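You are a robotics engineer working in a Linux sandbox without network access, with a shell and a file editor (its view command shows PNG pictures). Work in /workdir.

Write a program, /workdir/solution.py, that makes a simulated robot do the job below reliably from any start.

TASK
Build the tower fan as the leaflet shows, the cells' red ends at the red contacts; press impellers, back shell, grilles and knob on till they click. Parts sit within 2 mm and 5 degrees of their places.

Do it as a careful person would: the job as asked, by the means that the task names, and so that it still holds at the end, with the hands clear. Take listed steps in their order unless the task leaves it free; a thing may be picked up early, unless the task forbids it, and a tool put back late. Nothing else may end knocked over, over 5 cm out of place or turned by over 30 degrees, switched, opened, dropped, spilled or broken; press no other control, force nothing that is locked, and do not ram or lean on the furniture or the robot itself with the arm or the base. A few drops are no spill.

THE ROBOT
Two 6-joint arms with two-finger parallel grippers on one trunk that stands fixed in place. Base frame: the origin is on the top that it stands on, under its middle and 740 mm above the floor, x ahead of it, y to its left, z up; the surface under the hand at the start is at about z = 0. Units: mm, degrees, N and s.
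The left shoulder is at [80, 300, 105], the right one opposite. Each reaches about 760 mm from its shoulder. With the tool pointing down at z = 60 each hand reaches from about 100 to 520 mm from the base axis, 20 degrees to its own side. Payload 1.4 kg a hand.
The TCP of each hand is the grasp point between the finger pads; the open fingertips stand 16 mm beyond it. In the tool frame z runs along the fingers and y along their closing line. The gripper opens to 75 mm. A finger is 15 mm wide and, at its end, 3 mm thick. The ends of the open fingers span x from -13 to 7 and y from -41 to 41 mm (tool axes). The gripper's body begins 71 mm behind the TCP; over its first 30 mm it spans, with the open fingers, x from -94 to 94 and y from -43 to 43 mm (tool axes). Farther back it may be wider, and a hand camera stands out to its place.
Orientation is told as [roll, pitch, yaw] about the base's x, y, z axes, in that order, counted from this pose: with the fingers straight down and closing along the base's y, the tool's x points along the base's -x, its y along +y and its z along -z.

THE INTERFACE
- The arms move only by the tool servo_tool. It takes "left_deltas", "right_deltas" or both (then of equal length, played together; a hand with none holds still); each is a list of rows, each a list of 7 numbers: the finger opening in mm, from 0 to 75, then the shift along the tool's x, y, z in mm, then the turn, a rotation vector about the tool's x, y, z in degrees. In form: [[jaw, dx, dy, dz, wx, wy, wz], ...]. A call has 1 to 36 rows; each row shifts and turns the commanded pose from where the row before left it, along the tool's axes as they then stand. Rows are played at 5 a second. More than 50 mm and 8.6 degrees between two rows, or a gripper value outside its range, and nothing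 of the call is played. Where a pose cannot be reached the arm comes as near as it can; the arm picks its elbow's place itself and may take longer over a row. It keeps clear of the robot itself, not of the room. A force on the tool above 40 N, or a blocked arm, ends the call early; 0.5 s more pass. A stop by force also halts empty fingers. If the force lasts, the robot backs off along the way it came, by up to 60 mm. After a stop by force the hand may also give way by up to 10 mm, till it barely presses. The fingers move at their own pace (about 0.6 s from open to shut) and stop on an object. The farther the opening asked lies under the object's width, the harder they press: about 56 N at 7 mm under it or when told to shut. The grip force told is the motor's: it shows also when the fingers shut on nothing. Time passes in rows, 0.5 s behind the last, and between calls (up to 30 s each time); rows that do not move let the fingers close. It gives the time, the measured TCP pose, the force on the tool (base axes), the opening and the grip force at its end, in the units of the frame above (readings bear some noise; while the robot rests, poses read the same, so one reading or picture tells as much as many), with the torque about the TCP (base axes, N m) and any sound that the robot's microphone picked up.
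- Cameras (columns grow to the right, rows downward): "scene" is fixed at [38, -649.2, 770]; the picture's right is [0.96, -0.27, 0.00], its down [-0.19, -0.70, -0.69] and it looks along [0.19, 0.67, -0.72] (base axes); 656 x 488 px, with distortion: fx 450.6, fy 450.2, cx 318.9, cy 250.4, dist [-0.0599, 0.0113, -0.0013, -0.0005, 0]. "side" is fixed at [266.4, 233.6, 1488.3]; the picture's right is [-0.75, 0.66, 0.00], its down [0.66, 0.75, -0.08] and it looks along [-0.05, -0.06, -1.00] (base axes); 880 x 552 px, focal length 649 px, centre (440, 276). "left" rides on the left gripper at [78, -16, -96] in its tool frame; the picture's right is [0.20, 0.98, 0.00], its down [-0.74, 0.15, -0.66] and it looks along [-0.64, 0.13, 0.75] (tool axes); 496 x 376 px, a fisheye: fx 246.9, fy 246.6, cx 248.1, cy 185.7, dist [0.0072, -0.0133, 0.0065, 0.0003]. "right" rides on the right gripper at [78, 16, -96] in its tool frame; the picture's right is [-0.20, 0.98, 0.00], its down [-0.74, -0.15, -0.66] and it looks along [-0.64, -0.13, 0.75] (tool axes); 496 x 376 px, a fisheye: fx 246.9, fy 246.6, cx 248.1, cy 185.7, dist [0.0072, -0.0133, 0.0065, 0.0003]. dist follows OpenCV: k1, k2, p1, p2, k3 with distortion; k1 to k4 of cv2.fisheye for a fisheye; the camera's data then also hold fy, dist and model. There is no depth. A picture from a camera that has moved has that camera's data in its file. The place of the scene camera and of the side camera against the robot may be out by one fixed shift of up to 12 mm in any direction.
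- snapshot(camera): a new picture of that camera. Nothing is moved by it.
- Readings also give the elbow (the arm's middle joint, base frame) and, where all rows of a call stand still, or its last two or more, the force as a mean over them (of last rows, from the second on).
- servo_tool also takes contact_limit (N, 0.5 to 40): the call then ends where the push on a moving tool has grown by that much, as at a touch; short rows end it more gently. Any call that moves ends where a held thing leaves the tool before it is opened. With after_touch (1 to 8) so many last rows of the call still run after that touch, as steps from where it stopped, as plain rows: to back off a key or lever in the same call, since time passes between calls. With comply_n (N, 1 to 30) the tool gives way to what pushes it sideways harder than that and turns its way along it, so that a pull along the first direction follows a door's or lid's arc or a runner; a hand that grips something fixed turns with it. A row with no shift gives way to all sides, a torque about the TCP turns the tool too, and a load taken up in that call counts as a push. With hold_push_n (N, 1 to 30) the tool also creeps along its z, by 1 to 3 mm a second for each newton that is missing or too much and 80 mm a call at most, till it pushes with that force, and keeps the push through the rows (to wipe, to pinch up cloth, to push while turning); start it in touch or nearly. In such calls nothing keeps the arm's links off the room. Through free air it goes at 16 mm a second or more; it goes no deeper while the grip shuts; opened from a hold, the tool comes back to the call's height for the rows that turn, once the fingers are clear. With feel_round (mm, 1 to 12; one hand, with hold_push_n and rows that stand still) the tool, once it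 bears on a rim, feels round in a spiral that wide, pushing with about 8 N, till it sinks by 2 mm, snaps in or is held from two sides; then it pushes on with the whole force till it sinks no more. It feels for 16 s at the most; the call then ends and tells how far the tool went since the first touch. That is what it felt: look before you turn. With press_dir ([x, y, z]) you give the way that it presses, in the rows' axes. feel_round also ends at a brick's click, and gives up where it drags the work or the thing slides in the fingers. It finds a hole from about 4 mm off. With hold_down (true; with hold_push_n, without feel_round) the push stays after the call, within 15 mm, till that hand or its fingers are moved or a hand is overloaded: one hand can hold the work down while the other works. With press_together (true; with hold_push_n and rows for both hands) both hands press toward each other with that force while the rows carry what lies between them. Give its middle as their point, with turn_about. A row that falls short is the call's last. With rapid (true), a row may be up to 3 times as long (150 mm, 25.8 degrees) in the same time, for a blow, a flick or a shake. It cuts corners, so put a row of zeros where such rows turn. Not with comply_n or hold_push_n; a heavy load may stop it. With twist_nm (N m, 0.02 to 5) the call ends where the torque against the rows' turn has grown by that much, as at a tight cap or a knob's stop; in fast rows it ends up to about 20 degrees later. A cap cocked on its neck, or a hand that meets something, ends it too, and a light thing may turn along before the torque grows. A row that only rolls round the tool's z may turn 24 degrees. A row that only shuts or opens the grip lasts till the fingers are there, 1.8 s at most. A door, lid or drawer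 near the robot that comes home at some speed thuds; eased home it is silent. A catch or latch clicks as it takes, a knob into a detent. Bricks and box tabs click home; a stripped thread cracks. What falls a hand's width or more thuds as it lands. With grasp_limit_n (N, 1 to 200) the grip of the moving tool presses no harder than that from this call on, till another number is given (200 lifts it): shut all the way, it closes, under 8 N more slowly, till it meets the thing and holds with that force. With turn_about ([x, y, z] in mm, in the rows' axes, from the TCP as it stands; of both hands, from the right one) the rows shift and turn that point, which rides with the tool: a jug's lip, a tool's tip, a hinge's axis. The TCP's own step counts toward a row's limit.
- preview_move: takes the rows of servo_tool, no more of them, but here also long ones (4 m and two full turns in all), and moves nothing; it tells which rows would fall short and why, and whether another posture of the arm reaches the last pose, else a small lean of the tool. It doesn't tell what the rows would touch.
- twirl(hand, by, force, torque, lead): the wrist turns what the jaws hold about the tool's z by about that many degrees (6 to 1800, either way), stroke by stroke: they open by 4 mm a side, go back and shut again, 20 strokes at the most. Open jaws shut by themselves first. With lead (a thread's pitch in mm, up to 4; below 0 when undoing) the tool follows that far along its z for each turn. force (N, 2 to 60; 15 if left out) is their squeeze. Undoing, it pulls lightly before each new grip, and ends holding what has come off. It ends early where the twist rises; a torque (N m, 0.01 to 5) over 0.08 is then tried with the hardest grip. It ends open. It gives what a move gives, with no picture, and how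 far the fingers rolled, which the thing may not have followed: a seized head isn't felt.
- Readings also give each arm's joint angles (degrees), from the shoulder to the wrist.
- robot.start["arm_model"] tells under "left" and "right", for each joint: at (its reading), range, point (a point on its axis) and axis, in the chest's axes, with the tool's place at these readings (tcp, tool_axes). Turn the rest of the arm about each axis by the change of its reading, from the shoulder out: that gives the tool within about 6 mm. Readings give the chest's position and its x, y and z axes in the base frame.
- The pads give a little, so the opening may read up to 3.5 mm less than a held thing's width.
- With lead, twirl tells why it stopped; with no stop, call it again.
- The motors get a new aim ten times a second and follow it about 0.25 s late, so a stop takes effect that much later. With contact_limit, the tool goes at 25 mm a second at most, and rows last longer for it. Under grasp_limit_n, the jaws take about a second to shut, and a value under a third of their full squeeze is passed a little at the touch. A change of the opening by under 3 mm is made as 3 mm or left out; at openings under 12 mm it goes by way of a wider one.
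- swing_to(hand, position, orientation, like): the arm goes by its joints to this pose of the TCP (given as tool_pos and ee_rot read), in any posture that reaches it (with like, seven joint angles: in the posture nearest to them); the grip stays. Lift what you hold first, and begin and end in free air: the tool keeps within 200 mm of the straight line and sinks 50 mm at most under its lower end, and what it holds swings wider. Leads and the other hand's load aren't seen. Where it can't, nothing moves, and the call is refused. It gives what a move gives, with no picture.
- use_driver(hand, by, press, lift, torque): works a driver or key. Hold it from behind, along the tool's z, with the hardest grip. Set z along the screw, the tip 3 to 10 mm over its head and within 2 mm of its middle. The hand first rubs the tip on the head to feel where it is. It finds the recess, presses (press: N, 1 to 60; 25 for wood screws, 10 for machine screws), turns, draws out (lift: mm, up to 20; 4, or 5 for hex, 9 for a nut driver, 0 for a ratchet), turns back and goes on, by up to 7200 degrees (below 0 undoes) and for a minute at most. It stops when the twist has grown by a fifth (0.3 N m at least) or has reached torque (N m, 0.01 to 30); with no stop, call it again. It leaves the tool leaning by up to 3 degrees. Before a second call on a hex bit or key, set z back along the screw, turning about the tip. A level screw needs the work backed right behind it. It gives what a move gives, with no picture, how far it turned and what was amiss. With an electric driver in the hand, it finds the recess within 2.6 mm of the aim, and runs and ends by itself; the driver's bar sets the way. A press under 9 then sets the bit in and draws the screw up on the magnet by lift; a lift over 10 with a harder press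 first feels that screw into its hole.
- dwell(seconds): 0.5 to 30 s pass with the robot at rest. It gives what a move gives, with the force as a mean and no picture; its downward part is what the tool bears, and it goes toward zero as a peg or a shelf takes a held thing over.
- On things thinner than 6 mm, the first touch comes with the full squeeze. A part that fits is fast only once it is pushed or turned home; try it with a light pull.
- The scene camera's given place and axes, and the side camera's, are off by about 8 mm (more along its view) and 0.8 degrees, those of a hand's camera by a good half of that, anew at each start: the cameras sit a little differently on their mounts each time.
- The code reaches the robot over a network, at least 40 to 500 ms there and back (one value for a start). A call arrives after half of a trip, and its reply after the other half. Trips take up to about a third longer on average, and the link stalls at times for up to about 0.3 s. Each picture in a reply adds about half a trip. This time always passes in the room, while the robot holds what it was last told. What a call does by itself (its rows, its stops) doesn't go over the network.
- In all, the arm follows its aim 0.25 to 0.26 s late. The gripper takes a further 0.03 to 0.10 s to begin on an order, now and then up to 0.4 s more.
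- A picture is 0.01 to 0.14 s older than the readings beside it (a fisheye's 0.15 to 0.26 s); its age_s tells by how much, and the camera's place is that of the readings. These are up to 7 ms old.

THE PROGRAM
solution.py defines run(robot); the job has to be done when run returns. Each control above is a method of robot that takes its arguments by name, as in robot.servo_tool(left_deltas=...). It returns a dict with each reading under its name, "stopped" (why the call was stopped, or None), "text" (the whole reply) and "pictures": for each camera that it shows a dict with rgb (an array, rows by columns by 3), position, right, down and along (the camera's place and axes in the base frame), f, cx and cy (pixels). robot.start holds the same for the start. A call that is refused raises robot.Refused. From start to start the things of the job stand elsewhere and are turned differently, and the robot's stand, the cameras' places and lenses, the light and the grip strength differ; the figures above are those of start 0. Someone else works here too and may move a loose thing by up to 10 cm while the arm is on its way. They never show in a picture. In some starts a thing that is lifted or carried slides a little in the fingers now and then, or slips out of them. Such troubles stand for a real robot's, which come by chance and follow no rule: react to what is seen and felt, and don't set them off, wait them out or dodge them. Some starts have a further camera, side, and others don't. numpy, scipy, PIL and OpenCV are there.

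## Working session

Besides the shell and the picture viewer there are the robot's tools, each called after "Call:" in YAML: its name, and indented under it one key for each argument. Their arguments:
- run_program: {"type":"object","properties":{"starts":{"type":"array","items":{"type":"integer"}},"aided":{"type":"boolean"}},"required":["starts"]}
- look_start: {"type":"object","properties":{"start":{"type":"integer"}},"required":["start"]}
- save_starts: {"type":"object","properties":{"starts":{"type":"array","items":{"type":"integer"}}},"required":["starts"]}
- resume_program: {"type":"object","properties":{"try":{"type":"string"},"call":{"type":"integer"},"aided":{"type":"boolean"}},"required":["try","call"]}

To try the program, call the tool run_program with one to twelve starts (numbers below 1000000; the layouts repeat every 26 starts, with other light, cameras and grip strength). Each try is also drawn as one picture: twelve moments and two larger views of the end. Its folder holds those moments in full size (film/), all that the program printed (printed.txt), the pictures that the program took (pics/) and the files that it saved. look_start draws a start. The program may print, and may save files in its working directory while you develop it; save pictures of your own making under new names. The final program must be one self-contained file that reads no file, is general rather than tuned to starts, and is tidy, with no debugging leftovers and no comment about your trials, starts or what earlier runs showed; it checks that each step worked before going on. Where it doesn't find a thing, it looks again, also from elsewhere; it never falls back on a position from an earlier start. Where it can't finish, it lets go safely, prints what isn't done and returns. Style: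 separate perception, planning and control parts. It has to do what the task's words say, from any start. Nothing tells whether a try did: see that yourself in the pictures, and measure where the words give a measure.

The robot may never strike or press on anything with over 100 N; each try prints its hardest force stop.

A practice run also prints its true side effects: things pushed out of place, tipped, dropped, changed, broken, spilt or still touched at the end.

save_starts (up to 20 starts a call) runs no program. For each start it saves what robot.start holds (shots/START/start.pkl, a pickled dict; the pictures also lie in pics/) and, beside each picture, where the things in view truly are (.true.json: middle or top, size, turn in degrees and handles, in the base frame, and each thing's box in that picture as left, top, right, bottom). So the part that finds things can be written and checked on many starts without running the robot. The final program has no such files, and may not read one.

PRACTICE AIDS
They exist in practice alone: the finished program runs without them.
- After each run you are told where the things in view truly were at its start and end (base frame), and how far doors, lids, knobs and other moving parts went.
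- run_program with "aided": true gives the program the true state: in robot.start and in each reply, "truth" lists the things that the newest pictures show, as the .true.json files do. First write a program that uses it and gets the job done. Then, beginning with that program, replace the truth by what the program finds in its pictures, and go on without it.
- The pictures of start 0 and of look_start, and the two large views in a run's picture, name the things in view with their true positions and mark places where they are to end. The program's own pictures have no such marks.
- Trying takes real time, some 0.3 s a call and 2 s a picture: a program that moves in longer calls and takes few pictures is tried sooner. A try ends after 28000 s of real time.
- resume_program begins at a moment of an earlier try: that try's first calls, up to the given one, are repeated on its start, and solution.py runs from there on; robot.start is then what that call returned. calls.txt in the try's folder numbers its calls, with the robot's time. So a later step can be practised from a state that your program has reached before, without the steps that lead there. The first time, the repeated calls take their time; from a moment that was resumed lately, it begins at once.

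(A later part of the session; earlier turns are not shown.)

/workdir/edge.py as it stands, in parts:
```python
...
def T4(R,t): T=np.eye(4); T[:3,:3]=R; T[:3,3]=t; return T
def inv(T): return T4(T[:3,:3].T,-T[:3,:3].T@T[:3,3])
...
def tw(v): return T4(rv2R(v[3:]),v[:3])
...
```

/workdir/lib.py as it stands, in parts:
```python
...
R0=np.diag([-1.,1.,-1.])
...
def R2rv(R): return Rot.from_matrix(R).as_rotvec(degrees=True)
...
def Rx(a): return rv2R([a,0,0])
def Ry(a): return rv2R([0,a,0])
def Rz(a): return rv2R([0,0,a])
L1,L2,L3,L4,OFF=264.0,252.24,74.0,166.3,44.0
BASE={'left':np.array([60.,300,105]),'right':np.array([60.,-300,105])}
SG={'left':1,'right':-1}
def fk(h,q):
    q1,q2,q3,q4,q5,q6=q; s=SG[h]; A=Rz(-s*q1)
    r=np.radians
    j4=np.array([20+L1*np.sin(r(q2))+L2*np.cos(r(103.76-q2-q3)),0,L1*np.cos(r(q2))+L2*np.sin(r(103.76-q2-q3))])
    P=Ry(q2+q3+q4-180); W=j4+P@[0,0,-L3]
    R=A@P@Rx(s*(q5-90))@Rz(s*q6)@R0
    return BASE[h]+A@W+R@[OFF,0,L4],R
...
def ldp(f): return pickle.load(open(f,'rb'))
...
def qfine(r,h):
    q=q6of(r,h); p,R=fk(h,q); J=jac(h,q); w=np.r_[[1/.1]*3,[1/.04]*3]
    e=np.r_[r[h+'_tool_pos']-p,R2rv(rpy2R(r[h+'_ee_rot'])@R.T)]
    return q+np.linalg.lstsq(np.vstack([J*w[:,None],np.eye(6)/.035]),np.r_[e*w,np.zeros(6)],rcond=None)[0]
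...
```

View /workdir/v/a.png

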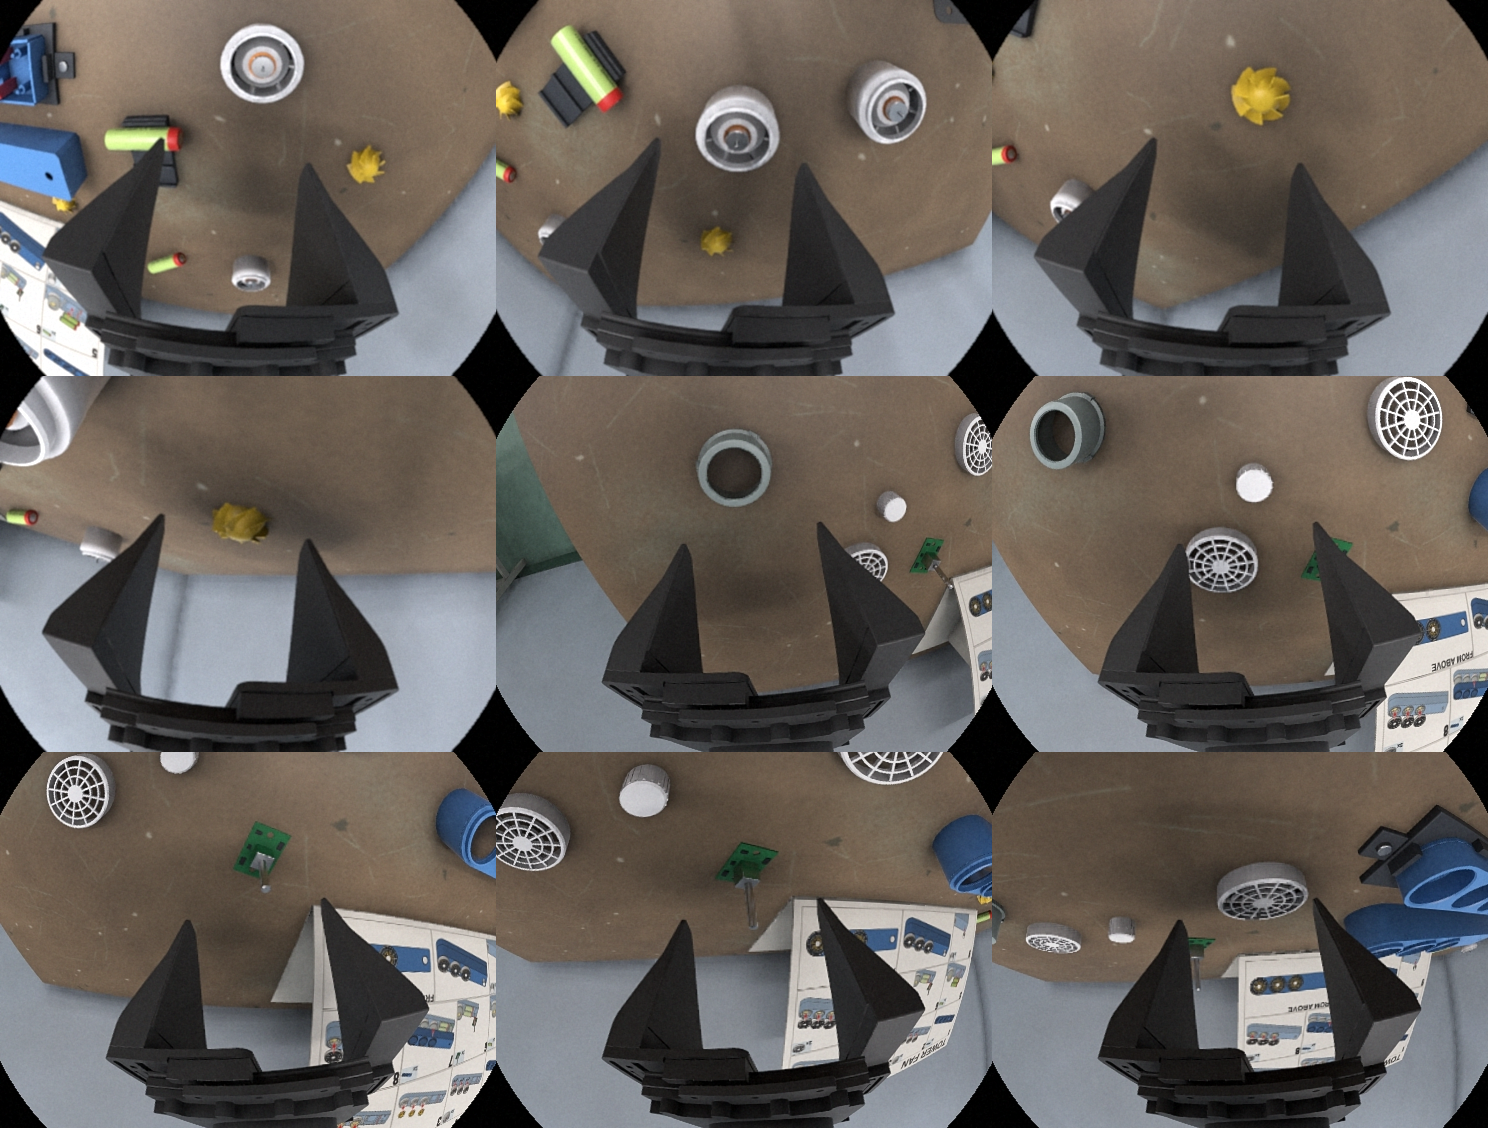

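```bash
cd /workdir && export OMP_NUM_THREADS=1 && cat > em1.py <<'E'
from edge import *; import sys
np.set_printoptions(precision=2,suppress=True,linewidth=170)
def frames(h,q):
    q1,q2,q3,q4,q5,q6=q; s=SG[h]; A=Rz(-s*q1); r=np.radians
    j2=np.array([20.,0,0]); j3=j2+L1*np.array([np.sin(r(q2)),0,np.cos(r(q2))])
    j4=j3+L2*np.array([np.cos(r(103.76-q2-q3)),0,np.sin(r(103.76-q2-q3))])
    P=Ry(q2+q3+q4-180); W=j4+P@[0,0,-L3]
    R=A@P@Rx(s*(q5-90))@Rz(s*q6)@R0
    B=BASE[h]; pts=[B,B+A@j2,B+A@j3,B+A@j4,B+A@W,B+A@W]
    ax=[np.array([0,0,-s]),A[:,1],A[:,1],A[:,1],s*(A@P)[:,0],-s*R[:,2]]
    return pts,ax,B+A@W+R@[OFF,0,L4],R
def grav(h,q):
    pts,ax,p,R=frames(h,q)
    M=[(1,.8,(pts[1]+pts[2])/2),(2,1.1,(pts[2]+pts[3])/2),(3,.45,(pts[3]+pts[4])/2),(4,.35,pts[4]),(5,.8,p+R@[-10,0,-100])]
    return np.array([sum(m*9.81e-3*ax[i]@np.cross(c-pts[i],[0,0,-1]) for k,m,c in M if k>=i) for i in range(6)])
def run(name,feat):
    D=ldp(f'cal_{name}.pkl')
    for d in D:
        d['q']=qfine(d['r'],d['h']); d['g']=grav(d['h'],d['q']); p,R=fk(d['h'],d['q']); d['TC']=inv(T4(R,p))@d['cam']
        d['Wt']=np.linalg.cholesky(np.linalg.inv(d['C']+np.diag([.3**2]*3+[.1**2]*3))).T
    S0=np.median([(d['cam']@d['T'])[:3,3] for d in D],0); S0=T4(Rz(-90),S0)
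    N=40
    def pred(d,x):
        a=x[6:6+N] if d['h']=='left' else x[6+N:]
        q=d['q']+a[:6]+a[6:12]*d['g']+a[12:18]*np.sign(d['r']['dir'])+a[30:36]*np.tanh(d['g']/.15)
        q=q+np.r_[a[36:40],0,0]*(d['q']-[30,30,80,40,90,0])/50
        p,R=fk(d['h'],q); B=T4(np.eye(3),BASE[d['h']])
        return B@tw(a[24:30])@inv(B)@T4(R,p)@d['TC']@tw(a[18:24])
    sig=np.r_[[3]*6,[3*('g' in feat)+1e-4]*6,[1*('b' in feat)+1e-4]*6,[4]*3,[.5]*3,[5*('B' in feat)+1e-4]*3,[1*('B' in feat)+1e-4]*3,[1*('s' in feat)+1e-4]*6,[1*('k' in feat)+1e-4]*4]
    sig=np.r_[50,50,.01,.01,.01,10,sig,sig]; S0[2,3]=25
    def err(x):
        S=S0@tw(x[:6]); o=[]
        for d in D:
            E=inv(d['T'])@inv(pred(d,x))@S; o.append(np.r_[E[:3,3],R2rv(E[:3,:3])])
        return np.array(o)
    def res(u):
        e=err(u*sig); return np.r_[np.concatenate([d['Wt']@v for d,v in zip(D,e)]),u]
    r=least_squares(res,np.zeros(len(sig)),loss='soft_l1',f_scale=2,max_nfev=12); x=r.x*sig
    S=S0@tw(x[:6]); E=[]
    for d in D:
        Tt=S@inv(d['T'])@inv(d['TC']); Tp=pred(d,x)@inv(d['TC']); E.append(np.r_[Tt[:3,3]-Tp[:3,3],R2rv(Tt[:3,:3]@Tp[:3,:3].T)])
    E=np.array(E); print(name,feat,'cost',round(r.cost),'mad',1.48*np.median(abs(E),0))
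    if len(sys.argv)>2:
        for a in (x[6:6+N],x[6+N:]): print(' off',a[:6],'flex',a[6:12],'back',a[12:18],'\n cam',a[18:24],'base',a[24:30],'sg',a[30:36],a[36:])
        if len(sys.argv)>3:
          for d,e in zip(D,E): print(d['h'],d['q'].round(0),e,d['g'])
if __name__=='__main__':
  for n in ('008_start1','008_start8'):
    for f in sys.argv[1].split(','): run(n,f)
E
time python3 em1.py o,g,gb,gs,gB,gk,gbsBk 1
```

```text
008_start1 o cost 536 mad [1.13 0.9  0.82 0.27 0.49 0.24]
 off [ 0.98  1.05  0.23 -1.14  0.67 -0.06] flex [-0.  0.  0.  0. -0. -0.] back [-0. -0.  0. -0. -0. -0.] 
 cam [-0.6   2.98 -9.33  1.2  -0.1  -0.07] base [-0. -0.  0.  0. -0. -0.] sg [-0.  0. -0.  0. -0. -0.] [-0.  0.  0. -0.]
 off [-1.43  1.01  0.72  1.57  0.25 -1.47] flex [-0. -0.  0.  0. -0. -0.] back [-0. -0.  0. -0. -0. -0.] 
 cam [ 3.54  7.58 -2.44  1.04  0.23  0.08] base [ 0.  0. -0. -0. -0. -0.] sg [-0.  0.  0.  0. -0. -0.] [-0. -0.  0. -0.]
008_start1 g cost 1979 mad [4.49 2.17 2.02 1.16 1.78 0.29]
 off [ 0.87 -0.35  0.08  0.41 -0.04 -0.21] flex [ 0.    0.    0.12 -0.2  -0.2   0.01] back [-0. -0.  0. -0.  0. -0.] 
 cam [-0.08 -0.27 -0.48  0.03 -0.01  0.  ] base [-0.  0.  0. -0. -0. -0.] sg [ 0. -0.  0. -0. -0.  0.] [ 0.  0. -0.  0.]
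 off [-0.44  0.05  0.01  0.79  0.39 -0.52] flex [-0.   -0.06  0.22  0.14  0.1   0.03] back [-0. -0.  0. -0.  0. -0.] 
 cam [ 0.13  0.41 -0.04 -0.   -0.   -0.02] base [ 0. -0.  0. -0. -0. -0.] sg [-0.  0.  0.  0.  0.  0.] [-0. -0.  0.  0.]
008_start1 gb cost 1846 mad [3.75 2.11 1.81 1.09 1.82 0.22]
 off [ 0.9  -0.36  0.08  0.42 -0.04 -0.23] flex [ 0.    0.01  0.12 -0.2  -0.19  0.01] back [-0.12 -0.01  0.03 -0.05  0.03 -0.03] 
 cam [-0.1  -0.26 -0.49  0.03 -0.01  0.  ] base [-0.  0.  0. -0. -0. -0.] sg [ 0. -0.  0. -0. -0.  0.] [ 0.  0. -0.  0.]
 off [-0.46  0.04  0.01  0.81  0.41 -0.53] flex [ 0.   -0.06  0.21  0.15  0.11  0.03] back [-0.07 -0.01  0.02 -0.03  0.01 -0.  ] 
 cam [ 0.15  0.43 -0.03 -0.    0.   -0.02] base [ 0. -0.  0. -0. -0. -0.] sg [-0.  0.  0.  0.  0.  0.] [-0. -0.  0.  0.]
008_start1 gs cost 1895 mad [4.58 2.31 1.82 1.12 1.73 0.28]
 off [ 0.89 -0.36  0.08  0.42 -0.02 -0.21] flex [-0.    0.02  0.1  -0.18 -0.2   0.01] back [-0. -0.  0. -0.  0. -0.] 
 cam [-0.08 -0.27 -0.5   0.03 -0.01  0.  ] base [-0.  0.  0. -0. -0. -0.] sg [-0.   -0.04  0.01 -0.07 -0.09  0.01] [ 0.  0. -0.  0.]
 off [-0.46  0.04  0.02  0.85  0.38 -0.52] flex [-0.   -0.06  0.21  0.13  0.1   0.03] back [-0. -0.  0. -0.  0. -0.] 
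 cam [ 0.15  0.43 -0.05 -0.    0.   -0.02] base [ 0. -0.  0. -0. -0. -0.] sg [0.   0.   0.   0.04 0.04 0.02] [-0. -0.  0.  0.]
008_start1 gB cost 1859 mad [4.04 2.18 1.73 1.13 1.65 0.28]
 off [ 0.83 -0.35  0.08  0.41 -0.03 -0.2 ] flex [-0.    0.03  0.09 -0.19 -0.22  0.01] back [-0. -0.  0. -0.  0. -0.] 
 cam [-0.08 -0.28 -0.5   0.03 -0.01  0.  ] base [-0.36  0.12  0.22 -0.02 -0.07 -0.09] sg [-0. -0.  0. -0. -0.  0.] [ 0.  0. -0.  0.]
 off [-0.42  0.04  0.02  0.83  0.35 -0.5 ] flex [ 0.   -0.05  0.23  0.14  0.09  0.03] back [-0. -0.  0. -0.  0. -0.] 
 cam [ 0.15  0.42 -0.05 -0.    0.   -0.02] base [ 0.42 -0.05  0.51 -0.01 -0.02 -0.05] sg [0. 0. 0. 0. 0. 0.] [-0. -0.  0.  0.]
008_start1 gk cost 1909 mad [4.33 2.2  1.81 1.15 1.74 0.27]
 off [ 0.9  -0.36  0.08  0.42 -0.03 -0.21] flex [-0.    0.01  0.11 -0.2  -0.22  0.01] back [-0. -0.  0. -0.  0. -0.] 
 cam [-0.08 -0.29 -0.51  0.03 -0.01  0.  ] base [-0.  0.  0. -0. -0. -0.] sg [-0. -0.  0. -0. -0.  0.] [ 0.02  0.06 -0.07  0.03]
 off [-0.47  0.05  0.01  0.85  0.38 -0.52] flex [-0.   -0.06  0.21  0.16  0.1   0.03] back [-0. -0.  0. -0.  0. -0.] 
 cam [ 0.15  0.43 -0.05 -0.   -0.   -0.03] base [ 0. -0.  0. -0. -0. -0.] sg [0. 0. 0. 0. 0. 0.] [-0.03 -0.01  0.01  0.03]
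008_start1 gbsBk cost 1743 mad [3.53 2.13 1.58 1.03 1.7  0.23]
 off [ 0.8  -0.32  0.07  0.37 -0.02 -0.23] flex [ 0.    0.02  0.11 -0.15 -0.17  0.01] back [-0.11 -0.01  0.03 -0.05  0.03 -0.03] 
 cam [-0.07 -0.24 -0.45  0.03 -0.01  0.  ] base [-0.34  0.13  0.2  -0.01 -0.07 -0.09] sg [ 0.   -0.04  0.01 -0.06 -0.08  0.01] [ 0.03  0.06 -0.06  0.03]
 off [-0.39  0.03  0.02  0.79  0.35 -0.5 ] flex [-0.   -0.05  0.22  0.12  0.1   0.03] back [-0.07 -0.01  0.02 -0.03  0.   -0.  ] 
 cam [ 0.15  0.4  -0.04 -0.    0.   -0.02] base [ 0.4  -0.06  0.48 -0.01 -0.02 -0.04] sg [-0.    0.    0.    0.04  0.04  0.02] [-0.03 -0.01  0.    0.04]
008_start8 o cost 395 mad [0.73 0.65 0.7  0.29 0.32 0.29]
 off [ 2.43  0.38  0.24 -3.23  0.27  0.83] flex [-0. -0.  0.  0. -0.  0.] back [-0. -0.  0. -0. -0. -0.] 
 cam [ 3.83 -5.76 -3.67 -0.27  0.02 -0.23] base [ 0. -0.  0.  0. -0.  0.] sg [ 0.  0.  0.  0. -0.  0.] [-0. -0.  0. -0.]
 off [-2.    1.64  0.39  2.92  2.35 -1.81] flex [-0.  0.  0.  0.  0. -0.] back [-0. -0.  0. -0. -0. -0.] 
 cam [-4.29  8.57 -0.85  0.31 -0.24 -0.12] base [ 0.  0. -0. -0. -0. -0.] sg [-0. -0. -0.  0.  0. -0.] [-0.  0. -0. -0.]
008_start8 g cost 1631 mad [3.97 1.96 4.   1.2  2.02 0.23]
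 off [ 1.56 -0.76  0.1  -1.57 -0.58 -0.53] flex [-0.    0.16 -0.06  0.21 -0.18  0.07] back [-0.  0. -0. -0.  0. -0.] 
 cam [ 0.41 -1.09 -0.29 -0.02 -0.01 -0.  ] base [-0.  0. -0. -0. -0. -0.] sg [-0. -0.  0.  0. -0.  0.] [ 0.  0. -0. -0.]
 off [-2.46 -0.13  0.06  1.69  2.38 -1.32] flex [-0.    0.02  0.42  0.02  0.34  0.02] back [-0. -0.  0.  0. -0. -0.] 
 cam [-1.08  1.26  0.19 -0.03 -0.07 -0.05] base [ 0. -0.  0. -0. -0. -0.] sg [ 0. -0.  0.  0.  0.  0.] [-0.  0. -0.  0.]
008_start8 gb cost 1551 mad [4.1  1.99 3.37 1.77 2.14 0.14]
 off [ 1.91 -0.69  0.11 -1.51 -0.67 -0.62] flex [ 0.    0.12  0.    0.13 -0.14  0.06] back [-0.15  0.03  0.01 -0.1   0.06 -0.12] 
 cam [ 0.45 -1.02 -0.24 -0.02 -0.01 -0.  ] base [-0.  0. -0. -0. -0. -0.] sg [-0. -0.  0.  0. -0.  0.] [ 0.  0. -0. -0.]
 off [-2.48  0.07  0.04  1.5   2.17 -1.1 ] flex [ 0.   -0.04  0.41  0.09  0.18  0.02] back [-0.04 -0.1   0.05  0.11 -0.01 -0.11] 
 cam [-1.2   1.11  0.15 -0.02 -0.07 -0.05] base [ 0. -0.  0. -0. -0. -0.] sg [0. 0. 0. 0. 0. 0.] [-0. -0. -0.  0.]
008_start8 gs cost 1618 mad [3.85 2.   4.37 1.15 1.99 0.21]
 off [ 1.55 -0.73  0.11 -1.56 -0.58 -0.52] flex [-0.    0.16 -0.06  0.16 -0.16  0.07] back [-0.  0. -0. -0.  0. -0.] 
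 cam [ 0.41 -1.09 -0.27 -0.02 -0.01 -0.  ] base [-0.  0. -0. -0. -0. -0.] sg [-0.   -0.08  0.01  0.05 -0.06  0.05] [ 0.  0. -0. -0.]
 off [-2.45 -0.14  0.05  1.71  2.33 -1.33] flex [-0.    0.04  0.4   0.02  0.33  0.02] back [-0. -0.  0.  0. -0. -0.] 
 cam [-1.08  1.25  0.16 -0.03 -0.07 -0.05] base [ 0. -0.  0. -0. -0. -0.] sg [-0.   -0.02  0.01  0.01  0.16  0.02] [-0.  0. -0.  0.]
008_start8 gB cost 976 mad [3.36 1.57 1.41 0.45 0.52 0.3 ]
 off [ 1.7  -0.38  0.12 -3.23 -0.15  0.02] flex [-0.   -0.    0.13  0.35 -0.62  0.09] back [-0. -0.  0. -0.  0. -0.] 
 cam [ 0.73 -2.54 -0.4  -0.01  0.02 -0.01] base [-1.16  0.21 -2.04  0.01 -0.02 -0.19] sg [ 0. -0.  0.  0. -0.  0.] [-0.  0. -0. -0.]
 off [-2.2  -0.09  0.07  3.06  2.38 -1.78] flex [ 0.    0.21  0.01 -0.11  0.41  0.02] back [-0. -0.  0. -0. -0. -0.] 
 cam [-1.87  1.95 -0.14 -0.02 -0.12 -0.08] base [ 1.19 -0.03  1.78 -0.07 -0.15 -0.24] sg [-0. -0.  0. -0.  0.  0.] [-0.  0. -0.  0.]
008_start8 gk cost 1640 mad [3.95 1.97 4.65 1.07 1.98 0.23]
 off [ 1.51 -0.72  0.11 -1.58 -0.55 -0.52] flex [ 0.    0.13 -0.02  0.19 -0.18  0.07] back [-0.  0. -0. -0.  0. -0.] 
 cam [ 0.41 -1.1  -0.27 -0.02 -0.01 -0.  ] base [-0.  0. -0. -0. -0. -0.] sg [-0. -0.  0.  0. -0.  0.] [ 0.05  0.13 -0.08 -0.12]
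 off [-2.39 -0.15  0.05  1.67  2.4  -1.35] flex [-0.    0.06  0.36  0.02  0.35  0.03] back [-0. -0.  0.  0. -0. -0.] 
 cam [-1.07  1.25  0.18 -0.04 -0.07 -0.06] base [ 0. -0.  0. -0. -0. -0.] sg [ 0. -0.  0.  0.  0.  0.] [-0.12  0.03 -0.04  0.13]
008_start8 gbsBk cost 1344 mad [3.62 1.65 2.76 1.38 1.78 0.14]
 off [ 1.64 -0.53  0.12 -1.64 -0.56 -0.57] flex [ 0.    0.1  -0.    0.08 -0.16  0.05] back [-0.17 -0.01  0.02 -0.09  0.02 -0.12] 
 cam [ 0.47 -1.06 -0.14 -0.02 -0.01 -0.  ] base [-1.12  0.6  -1.03 -0.06  0.01 -0.18] sg [ 0.   -0.06  0.01  0.02 -0.06  0.04] [ 0.07  0.1  -0.06 -0.12]
 off [-2.12  0.02  0.06  1.53  1.98 -1.17] flex [-0.   -0.02  0.42  0.02  0.24  0.02] back [-0.07 -0.09  0.08  0.06 -0.05 -0.1 ] 
 cam [-0.97  1.14  0.17 -0.02 -0.06 -0.05] base [ 1.17 -0.44  0.89 -0.05 -0.08 -0.24] sg [-0.    0.    0.01  0.01  0.12  0.02] [-0.11 -0.   -0.02  0.12]
real	3m16.974s
user	3m10.367s
sys	0m0.195s
```

```bash
cd /workdir && export OMP_NUM_THREADS=1 && cat > em2.py <<'E'
from edge import *; import sys
from em1 import frames,grav
np.set_printoptions(precision=2,suppress=True,linewidth=170)
k=np.pi/180
def adj(T):
    "twist (mm,deg) in frame T -> twist in the parent frame"
    R,t=T[:3,:3],T[:3,3]; A=np.zeros((6,6)); A[:3,:3]=A[3:,3:]=R; A[:3,3:]=np.cross(t,R.T).T*k; return A
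def run(name,feat,show=0):
    D=ldp(f'cal_{name}.pkl')
    for d in D:
        d['q']=qfine(d['r'],d['h']); d['g']=g=grav(d['h'],d['q']); p,R=fk(d['h'],d['q']); d['TC']=inv(T4(R,p))@d['cam']
        d['Wt']=np.linalg.cholesky(np.linalg.inv(d['C']+np.diag([.15**2]*3+[.05**2]*3))).T
        q=d['q']
        d['F']=np.hstack([np.diag(v) for v in (np.ones(6),g,np.sign(d['r']['dir']),np.tanh(g/.1),(q-[30,30,80,40,90,0])/50,np.sin(q*k),np.cos(q*k))])
    S=T4(Rz(-90),np.median([(d['cam']@d['T'])[:3,3] for d in D],0)); S[2,3]=25
    N=54; f=lambda c,s,n=6:[s*(c in feat)+1e-4]*n
    sig=np.r_[f('o',3),f('g',3),f('b',1),f('s',1),f('k',1),f('h',1),f('h',1),[4]*3,[.5]*3,f('B',5,3),f('B',1,3)]
    sig=np.r_[50,50,5 if 'z' in feat else .01,.01,.01,10,sig,sig]; x=np.zeros(len(sig))
    for it in range(10):
        A=[];b=[];E=[]
        for d in D:
            o=6 if d['h']=='left' else 6+N; a=x[o:o+N]
            pts,ax,p,R=frames(d['h'],d['q']+d['F']@a[:42]); B=T4(np.eye(3),BASE[d['h']])
            C=B@tw(a[48:])@inv(B)@T4(R,p)@d['TC']@tw(a[42:48]); Sx=S@tw(x[:6]); M=C@d['T']
            Er=inv(M)@Sx; e=np.r_[Er[:3,3],R2rv(Er[:3,:3])]
            Jq=np.array([np.r_[np.cross(c,w)*k,w] for c,w in zip(pts,ax)]).T; Ai=adj(inv(M))
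            J=np.zeros((6,len(x))); J[:,:6]=-np.eye(6); J[:,o:o+42]=Ai@Jq@d['F']; J[:,o+42:o+48]=Ai@adj(C); J[:,o+48:o+54]=Ai@adj(B)
            r=d['Wt']@e; w=1/np.sqrt(1+(r@r)/(6*(2+30*.4**it)**2)); A.append(w*d['Wt']@J*sig); b.append(w*r)
            Tt=Sx@inv(d['T'])@inv(d['TC']); Tp=C@inv(d['TC']); E.append(np.r_[Tt[:3,3]-Tp[:3,3],R2rv(Tt[:3,:3]@Tp[:3,:3].T),np.sqrt(r@r/6)])
        A=np.vstack(A); b=np.concatenate(b); H=A.T@A+np.eye(len(x)); x+=sig*np.linalg.solve(H,A.T@b-x/sig)
    E=np.array(E); print(name,feat,'cost',round(b@b+(x/sig)@(x/sig)),'ev',round(b@b+(x/sig)@(x/sig)+np.linalg.slogdet(H)[1]),'mad',1.48*np.median(abs(E),0),x[:6])
    if show:
        for a in (x[6:6+N],x[6+N:]):
            for n,v,s in zip('o g b s k sin cos cam base'.split(),a.reshape(-1,6),sig[6::6]):
                if s>.01: print('   ',n,v,end='')
            print()
    if show>1:
        for d,e in zip(D,E): print(d['h'],d['q'].round(0),e,d['g'][1:])
if __name__=='__main__':
  for n in ('008_start1','008_start8'):
    for f in sys.argv[1].split(','): run(n,f,int(sys.argv[2]))
E
time python3 em2.py o,oz,og,ob,os,ok,oh,oB,ogb,ogbs,ogbk,ogbh,ogbB,ogbz 0;  python3 em2.py ogbsz 1
```

```text
008_start1 o cost 819 ev 1020 mad [1.37 0.79 0.91 0.27 0.72 0.26 6.29] [ 9.73 -4.52 -0.   -0.02 -0.   -1.1 ]
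008_start1 oz cost 818 ev 1023 mad [1.33 0.81 0.91 0.26 0.72 0.26 6.36] [ 9.88 -4.96 -2.94 -0.02 -0.   -1.18]
008_start1 og cost 772 ev 1043 mad [1.17 0.84 0.71 0.2  0.58 0.27 5.79] [10.61 -3.19 -0.   -0.01 -0.   -1.06]
008_start1 ob cost 642 ev 965 mad [0.82 0.43 0.82 0.18 0.7  0.1  3.91] [ 9.81 -5.02 -0.   -0.03 -0.   -1.28]
008_start1 os cost 783 ev 1025 mad [1.2  0.77 0.77 0.18 0.65 0.25 6.3 ] [10.57 -3.8  -0.   -0.01 -0.   -0.98]
008_start1 ok cost 775 ev 1041 mad [1.2  0.77 0.73 0.21 0.57 0.19 5.12] [12.24 -4.61  0.   -0.02 -0.   -0.95]
008_start1 oh cost 770 ev 1053 mad [1.22 0.76 0.76 0.19 0.55 0.15 5.01] [11.77 -4.06 -0.   -0.02 -0.   -0.87]
008_start1 oB cost 718 ev 959 mad [0.91 0.74 0.36 0.22 0.26 0.25 5.41] [14.87 -0.08 -0.   -0.   -0.   -1.18]
008_start1 ogb cost 554 ev 952 mad [0.59 0.38 0.72 0.12 0.54 0.11 3.06] [11.04 -3.95  0.   -0.02 -0.01 -1.36]
008_start1 ogbs cost 540 ev 968 mad [0.65 0.33 0.72 0.11 0.55 0.09 2.92] [10.86 -3.41  0.   -0.02 -0.01 -1.33]
008_start1 ogbk cost 531 ev 980 mad [0.56 0.35 0.75 0.13 0.53 0.08 2.95] [12.43 -3.93  0.   -0.02 -0.01 -1.33]
008_start1 ogbh cost 508 ev 979 mad [0.6  0.34 0.76 0.1  0.49 0.05 2.7 ] [12.18 -3.83  0.   -0.02 -0.01 -1.31]
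008_start1 ogbB cost 369 ev 811 mad [0.32 0.37 0.25 0.14 0.28 0.07 1.9 ] [12.75 -7.42  0.   -0.    0.   -1.69]
008_start1 ogbz cost 554 ev 956 mad [0.59 0.32 0.72 0.12 0.56 0.11 3.08] [10.93 -3.89  1.32 -0.02 -0.01 -1.33]
008_start8 o cost 564 ev 758 mad [0.67 0.74 0.67 0.26 0.46 0.25 5.63] [17.02 -5.17 -0.   -0.01 -0.   -3.12]
008_start8 oz cost 561 ev 758 mad [0.58 0.77 0.63 0.25 0.46 0.26 5.56] [17.19 -5.35 -3.08 -0.01 -0.   -3.11]
008_start8 og cost 542 ev 796 mad [0.57 0.74 0.75 0.2  0.41 0.3  5.2 ] [17.87 -4.07 -0.   -0.01 -0.   -3.14]
008_start8 ob cost 435 ev 738 mad [0.69 0.63 0.64 0.12 0.47 0.14 3.42] [17.06 -3.72 -0.   -0.01 -0.01 -2.97]
008_start8 os cost 550 ev 781 mad [0.55 0.73 0.71 0.21 0.35 0.29 5.93] [17.32 -4.18 -0.   -0.01 -0.   -3.03]
008_start8 ok cost 524 ev 774 mad [0.67 0.68 0.83 0.19 0.39 0.23 5.23] [16.08 -6.04  0.   -0.01 -0.   -3.2 ]
008_start8 oh cost 514 ev 781 mad [0.59 0.67 0.77 0.21 0.39 0.19 4.58] [16.63 -5.64 -0.   -0.01 -0.   -3.13]
008_start8 oB cost 533 ev 755 mad [0.86 0.68 0.45 0.26 0.35 0.26 5.72] [18.97 -4.52 -0.   -0.   -0.   -2.97]
008_start8 ogb cost 402 ev 772 mad [0.57 0.56 0.61 0.1  0.33 0.09 2.99] [16.95 -1.58 -0.   -0.01 -0.01 -2.71]
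008_start8 ogbs cost 398 ev 794 mad [0.59 0.44 0.59 0.1  0.33 0.08 3.06] [17.05 -1.48 -0.   -0.01 -0.01 -2.71]
008_start8 ogbk cost 365 ev 781 mad [0.45 0.35 0.57 0.1  0.32 0.07 2.49] [16.84 -2.29 -0.   -0.01 -0.   -2.86]
008_start8 ogbh cost 359 ev 791 mad [0.48 0.4  0.52 0.1  0.31 0.07 2.47] [17.31 -1.92 -0.   -0.01 -0.01 -2.85]
008_start8 ogbB cost 321 ev 725 mad [0.41 0.41 0.46 0.16 0.29 0.09 2.15] [ 14.49 -10.62   0.    -0.    -0.    -2.56]
008_start8 ogbz cost 395 ev 768 mad [0.48 0.66 0.56 0.1  0.32 0.09 2.73] [17.66 -1.66 -5.25 -0.01 -0.   -2.73]
008_start1 ogbsz cost 540 ev 972 mad [0.65 0.34 0.72 0.11 0.55 0.09 2.92] [10.85 -3.41  0.07 -0.02 -0.01 -1.33]
    o [ 1.09  0.84 -3.38 -0.99  0.78 -0.05]    g [ 0.    0.05  0.69  0.33 -1.21 -0.65]    b [-0.17 -0.04 -0.02 -0.08 -0.09 -0.1 ]    s [ 0.    0.09 -0.38 -0.12  0.11 -0.04]    cam [-0.16  3.18 -9.27  1.18 -0.13 -0.1 ]
    o [-1.71  0.2  -1.86  2.24  0.57 -1.51]    g [ 0.    0.06  0.44 -0.19  0.38  0.39]    b [-0.2  -0.06  0.   -0.07 -0.13 -0.09]    s [ 0.    0.02 -0.21  0.12 -0.42  0.14]    cam [ 4.24  5.21  0.32  1.12  0.22 -0.02]
008_start8 ogbsz cost 390 ev 789 mad [0.46 0.57 0.53 0.09 0.34 0.08 2.9 ] [17.92 -1.6  -5.85 -0.01 -0.01 -2.74]
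    o [ 2.21  0.49 -3.57 -3.64  0.08  0.66]    g [ 0.    0.04  0.77  0.36  0.97 -0.22]    b [-0.16 -0.1  -0.1  -0.13 -0.12 -0.17]    s [ 0.    0.05 -0.4  -0.11 -0.05 -0.11]    cam [ 3.94 -8.4  -1.62 -0.09  0.18 -0.09]
    o [-2.58  2.25 -0.99  3.01  2.13 -2.56]    g [ 0.   -0.04  0.21  1.13  2.   -0.68]    b [-0.16 -0.17 -0.08 -0.16 -0.16 -0.19]    s [ 0.    0.25 -0.11  0.04  0.03 -0.26]    cam [-4.15  4.8   1.03  0.7  -0.19 -0.05]
real	0m23.483s
user	0m22.908s
sys	0m0.187s
```

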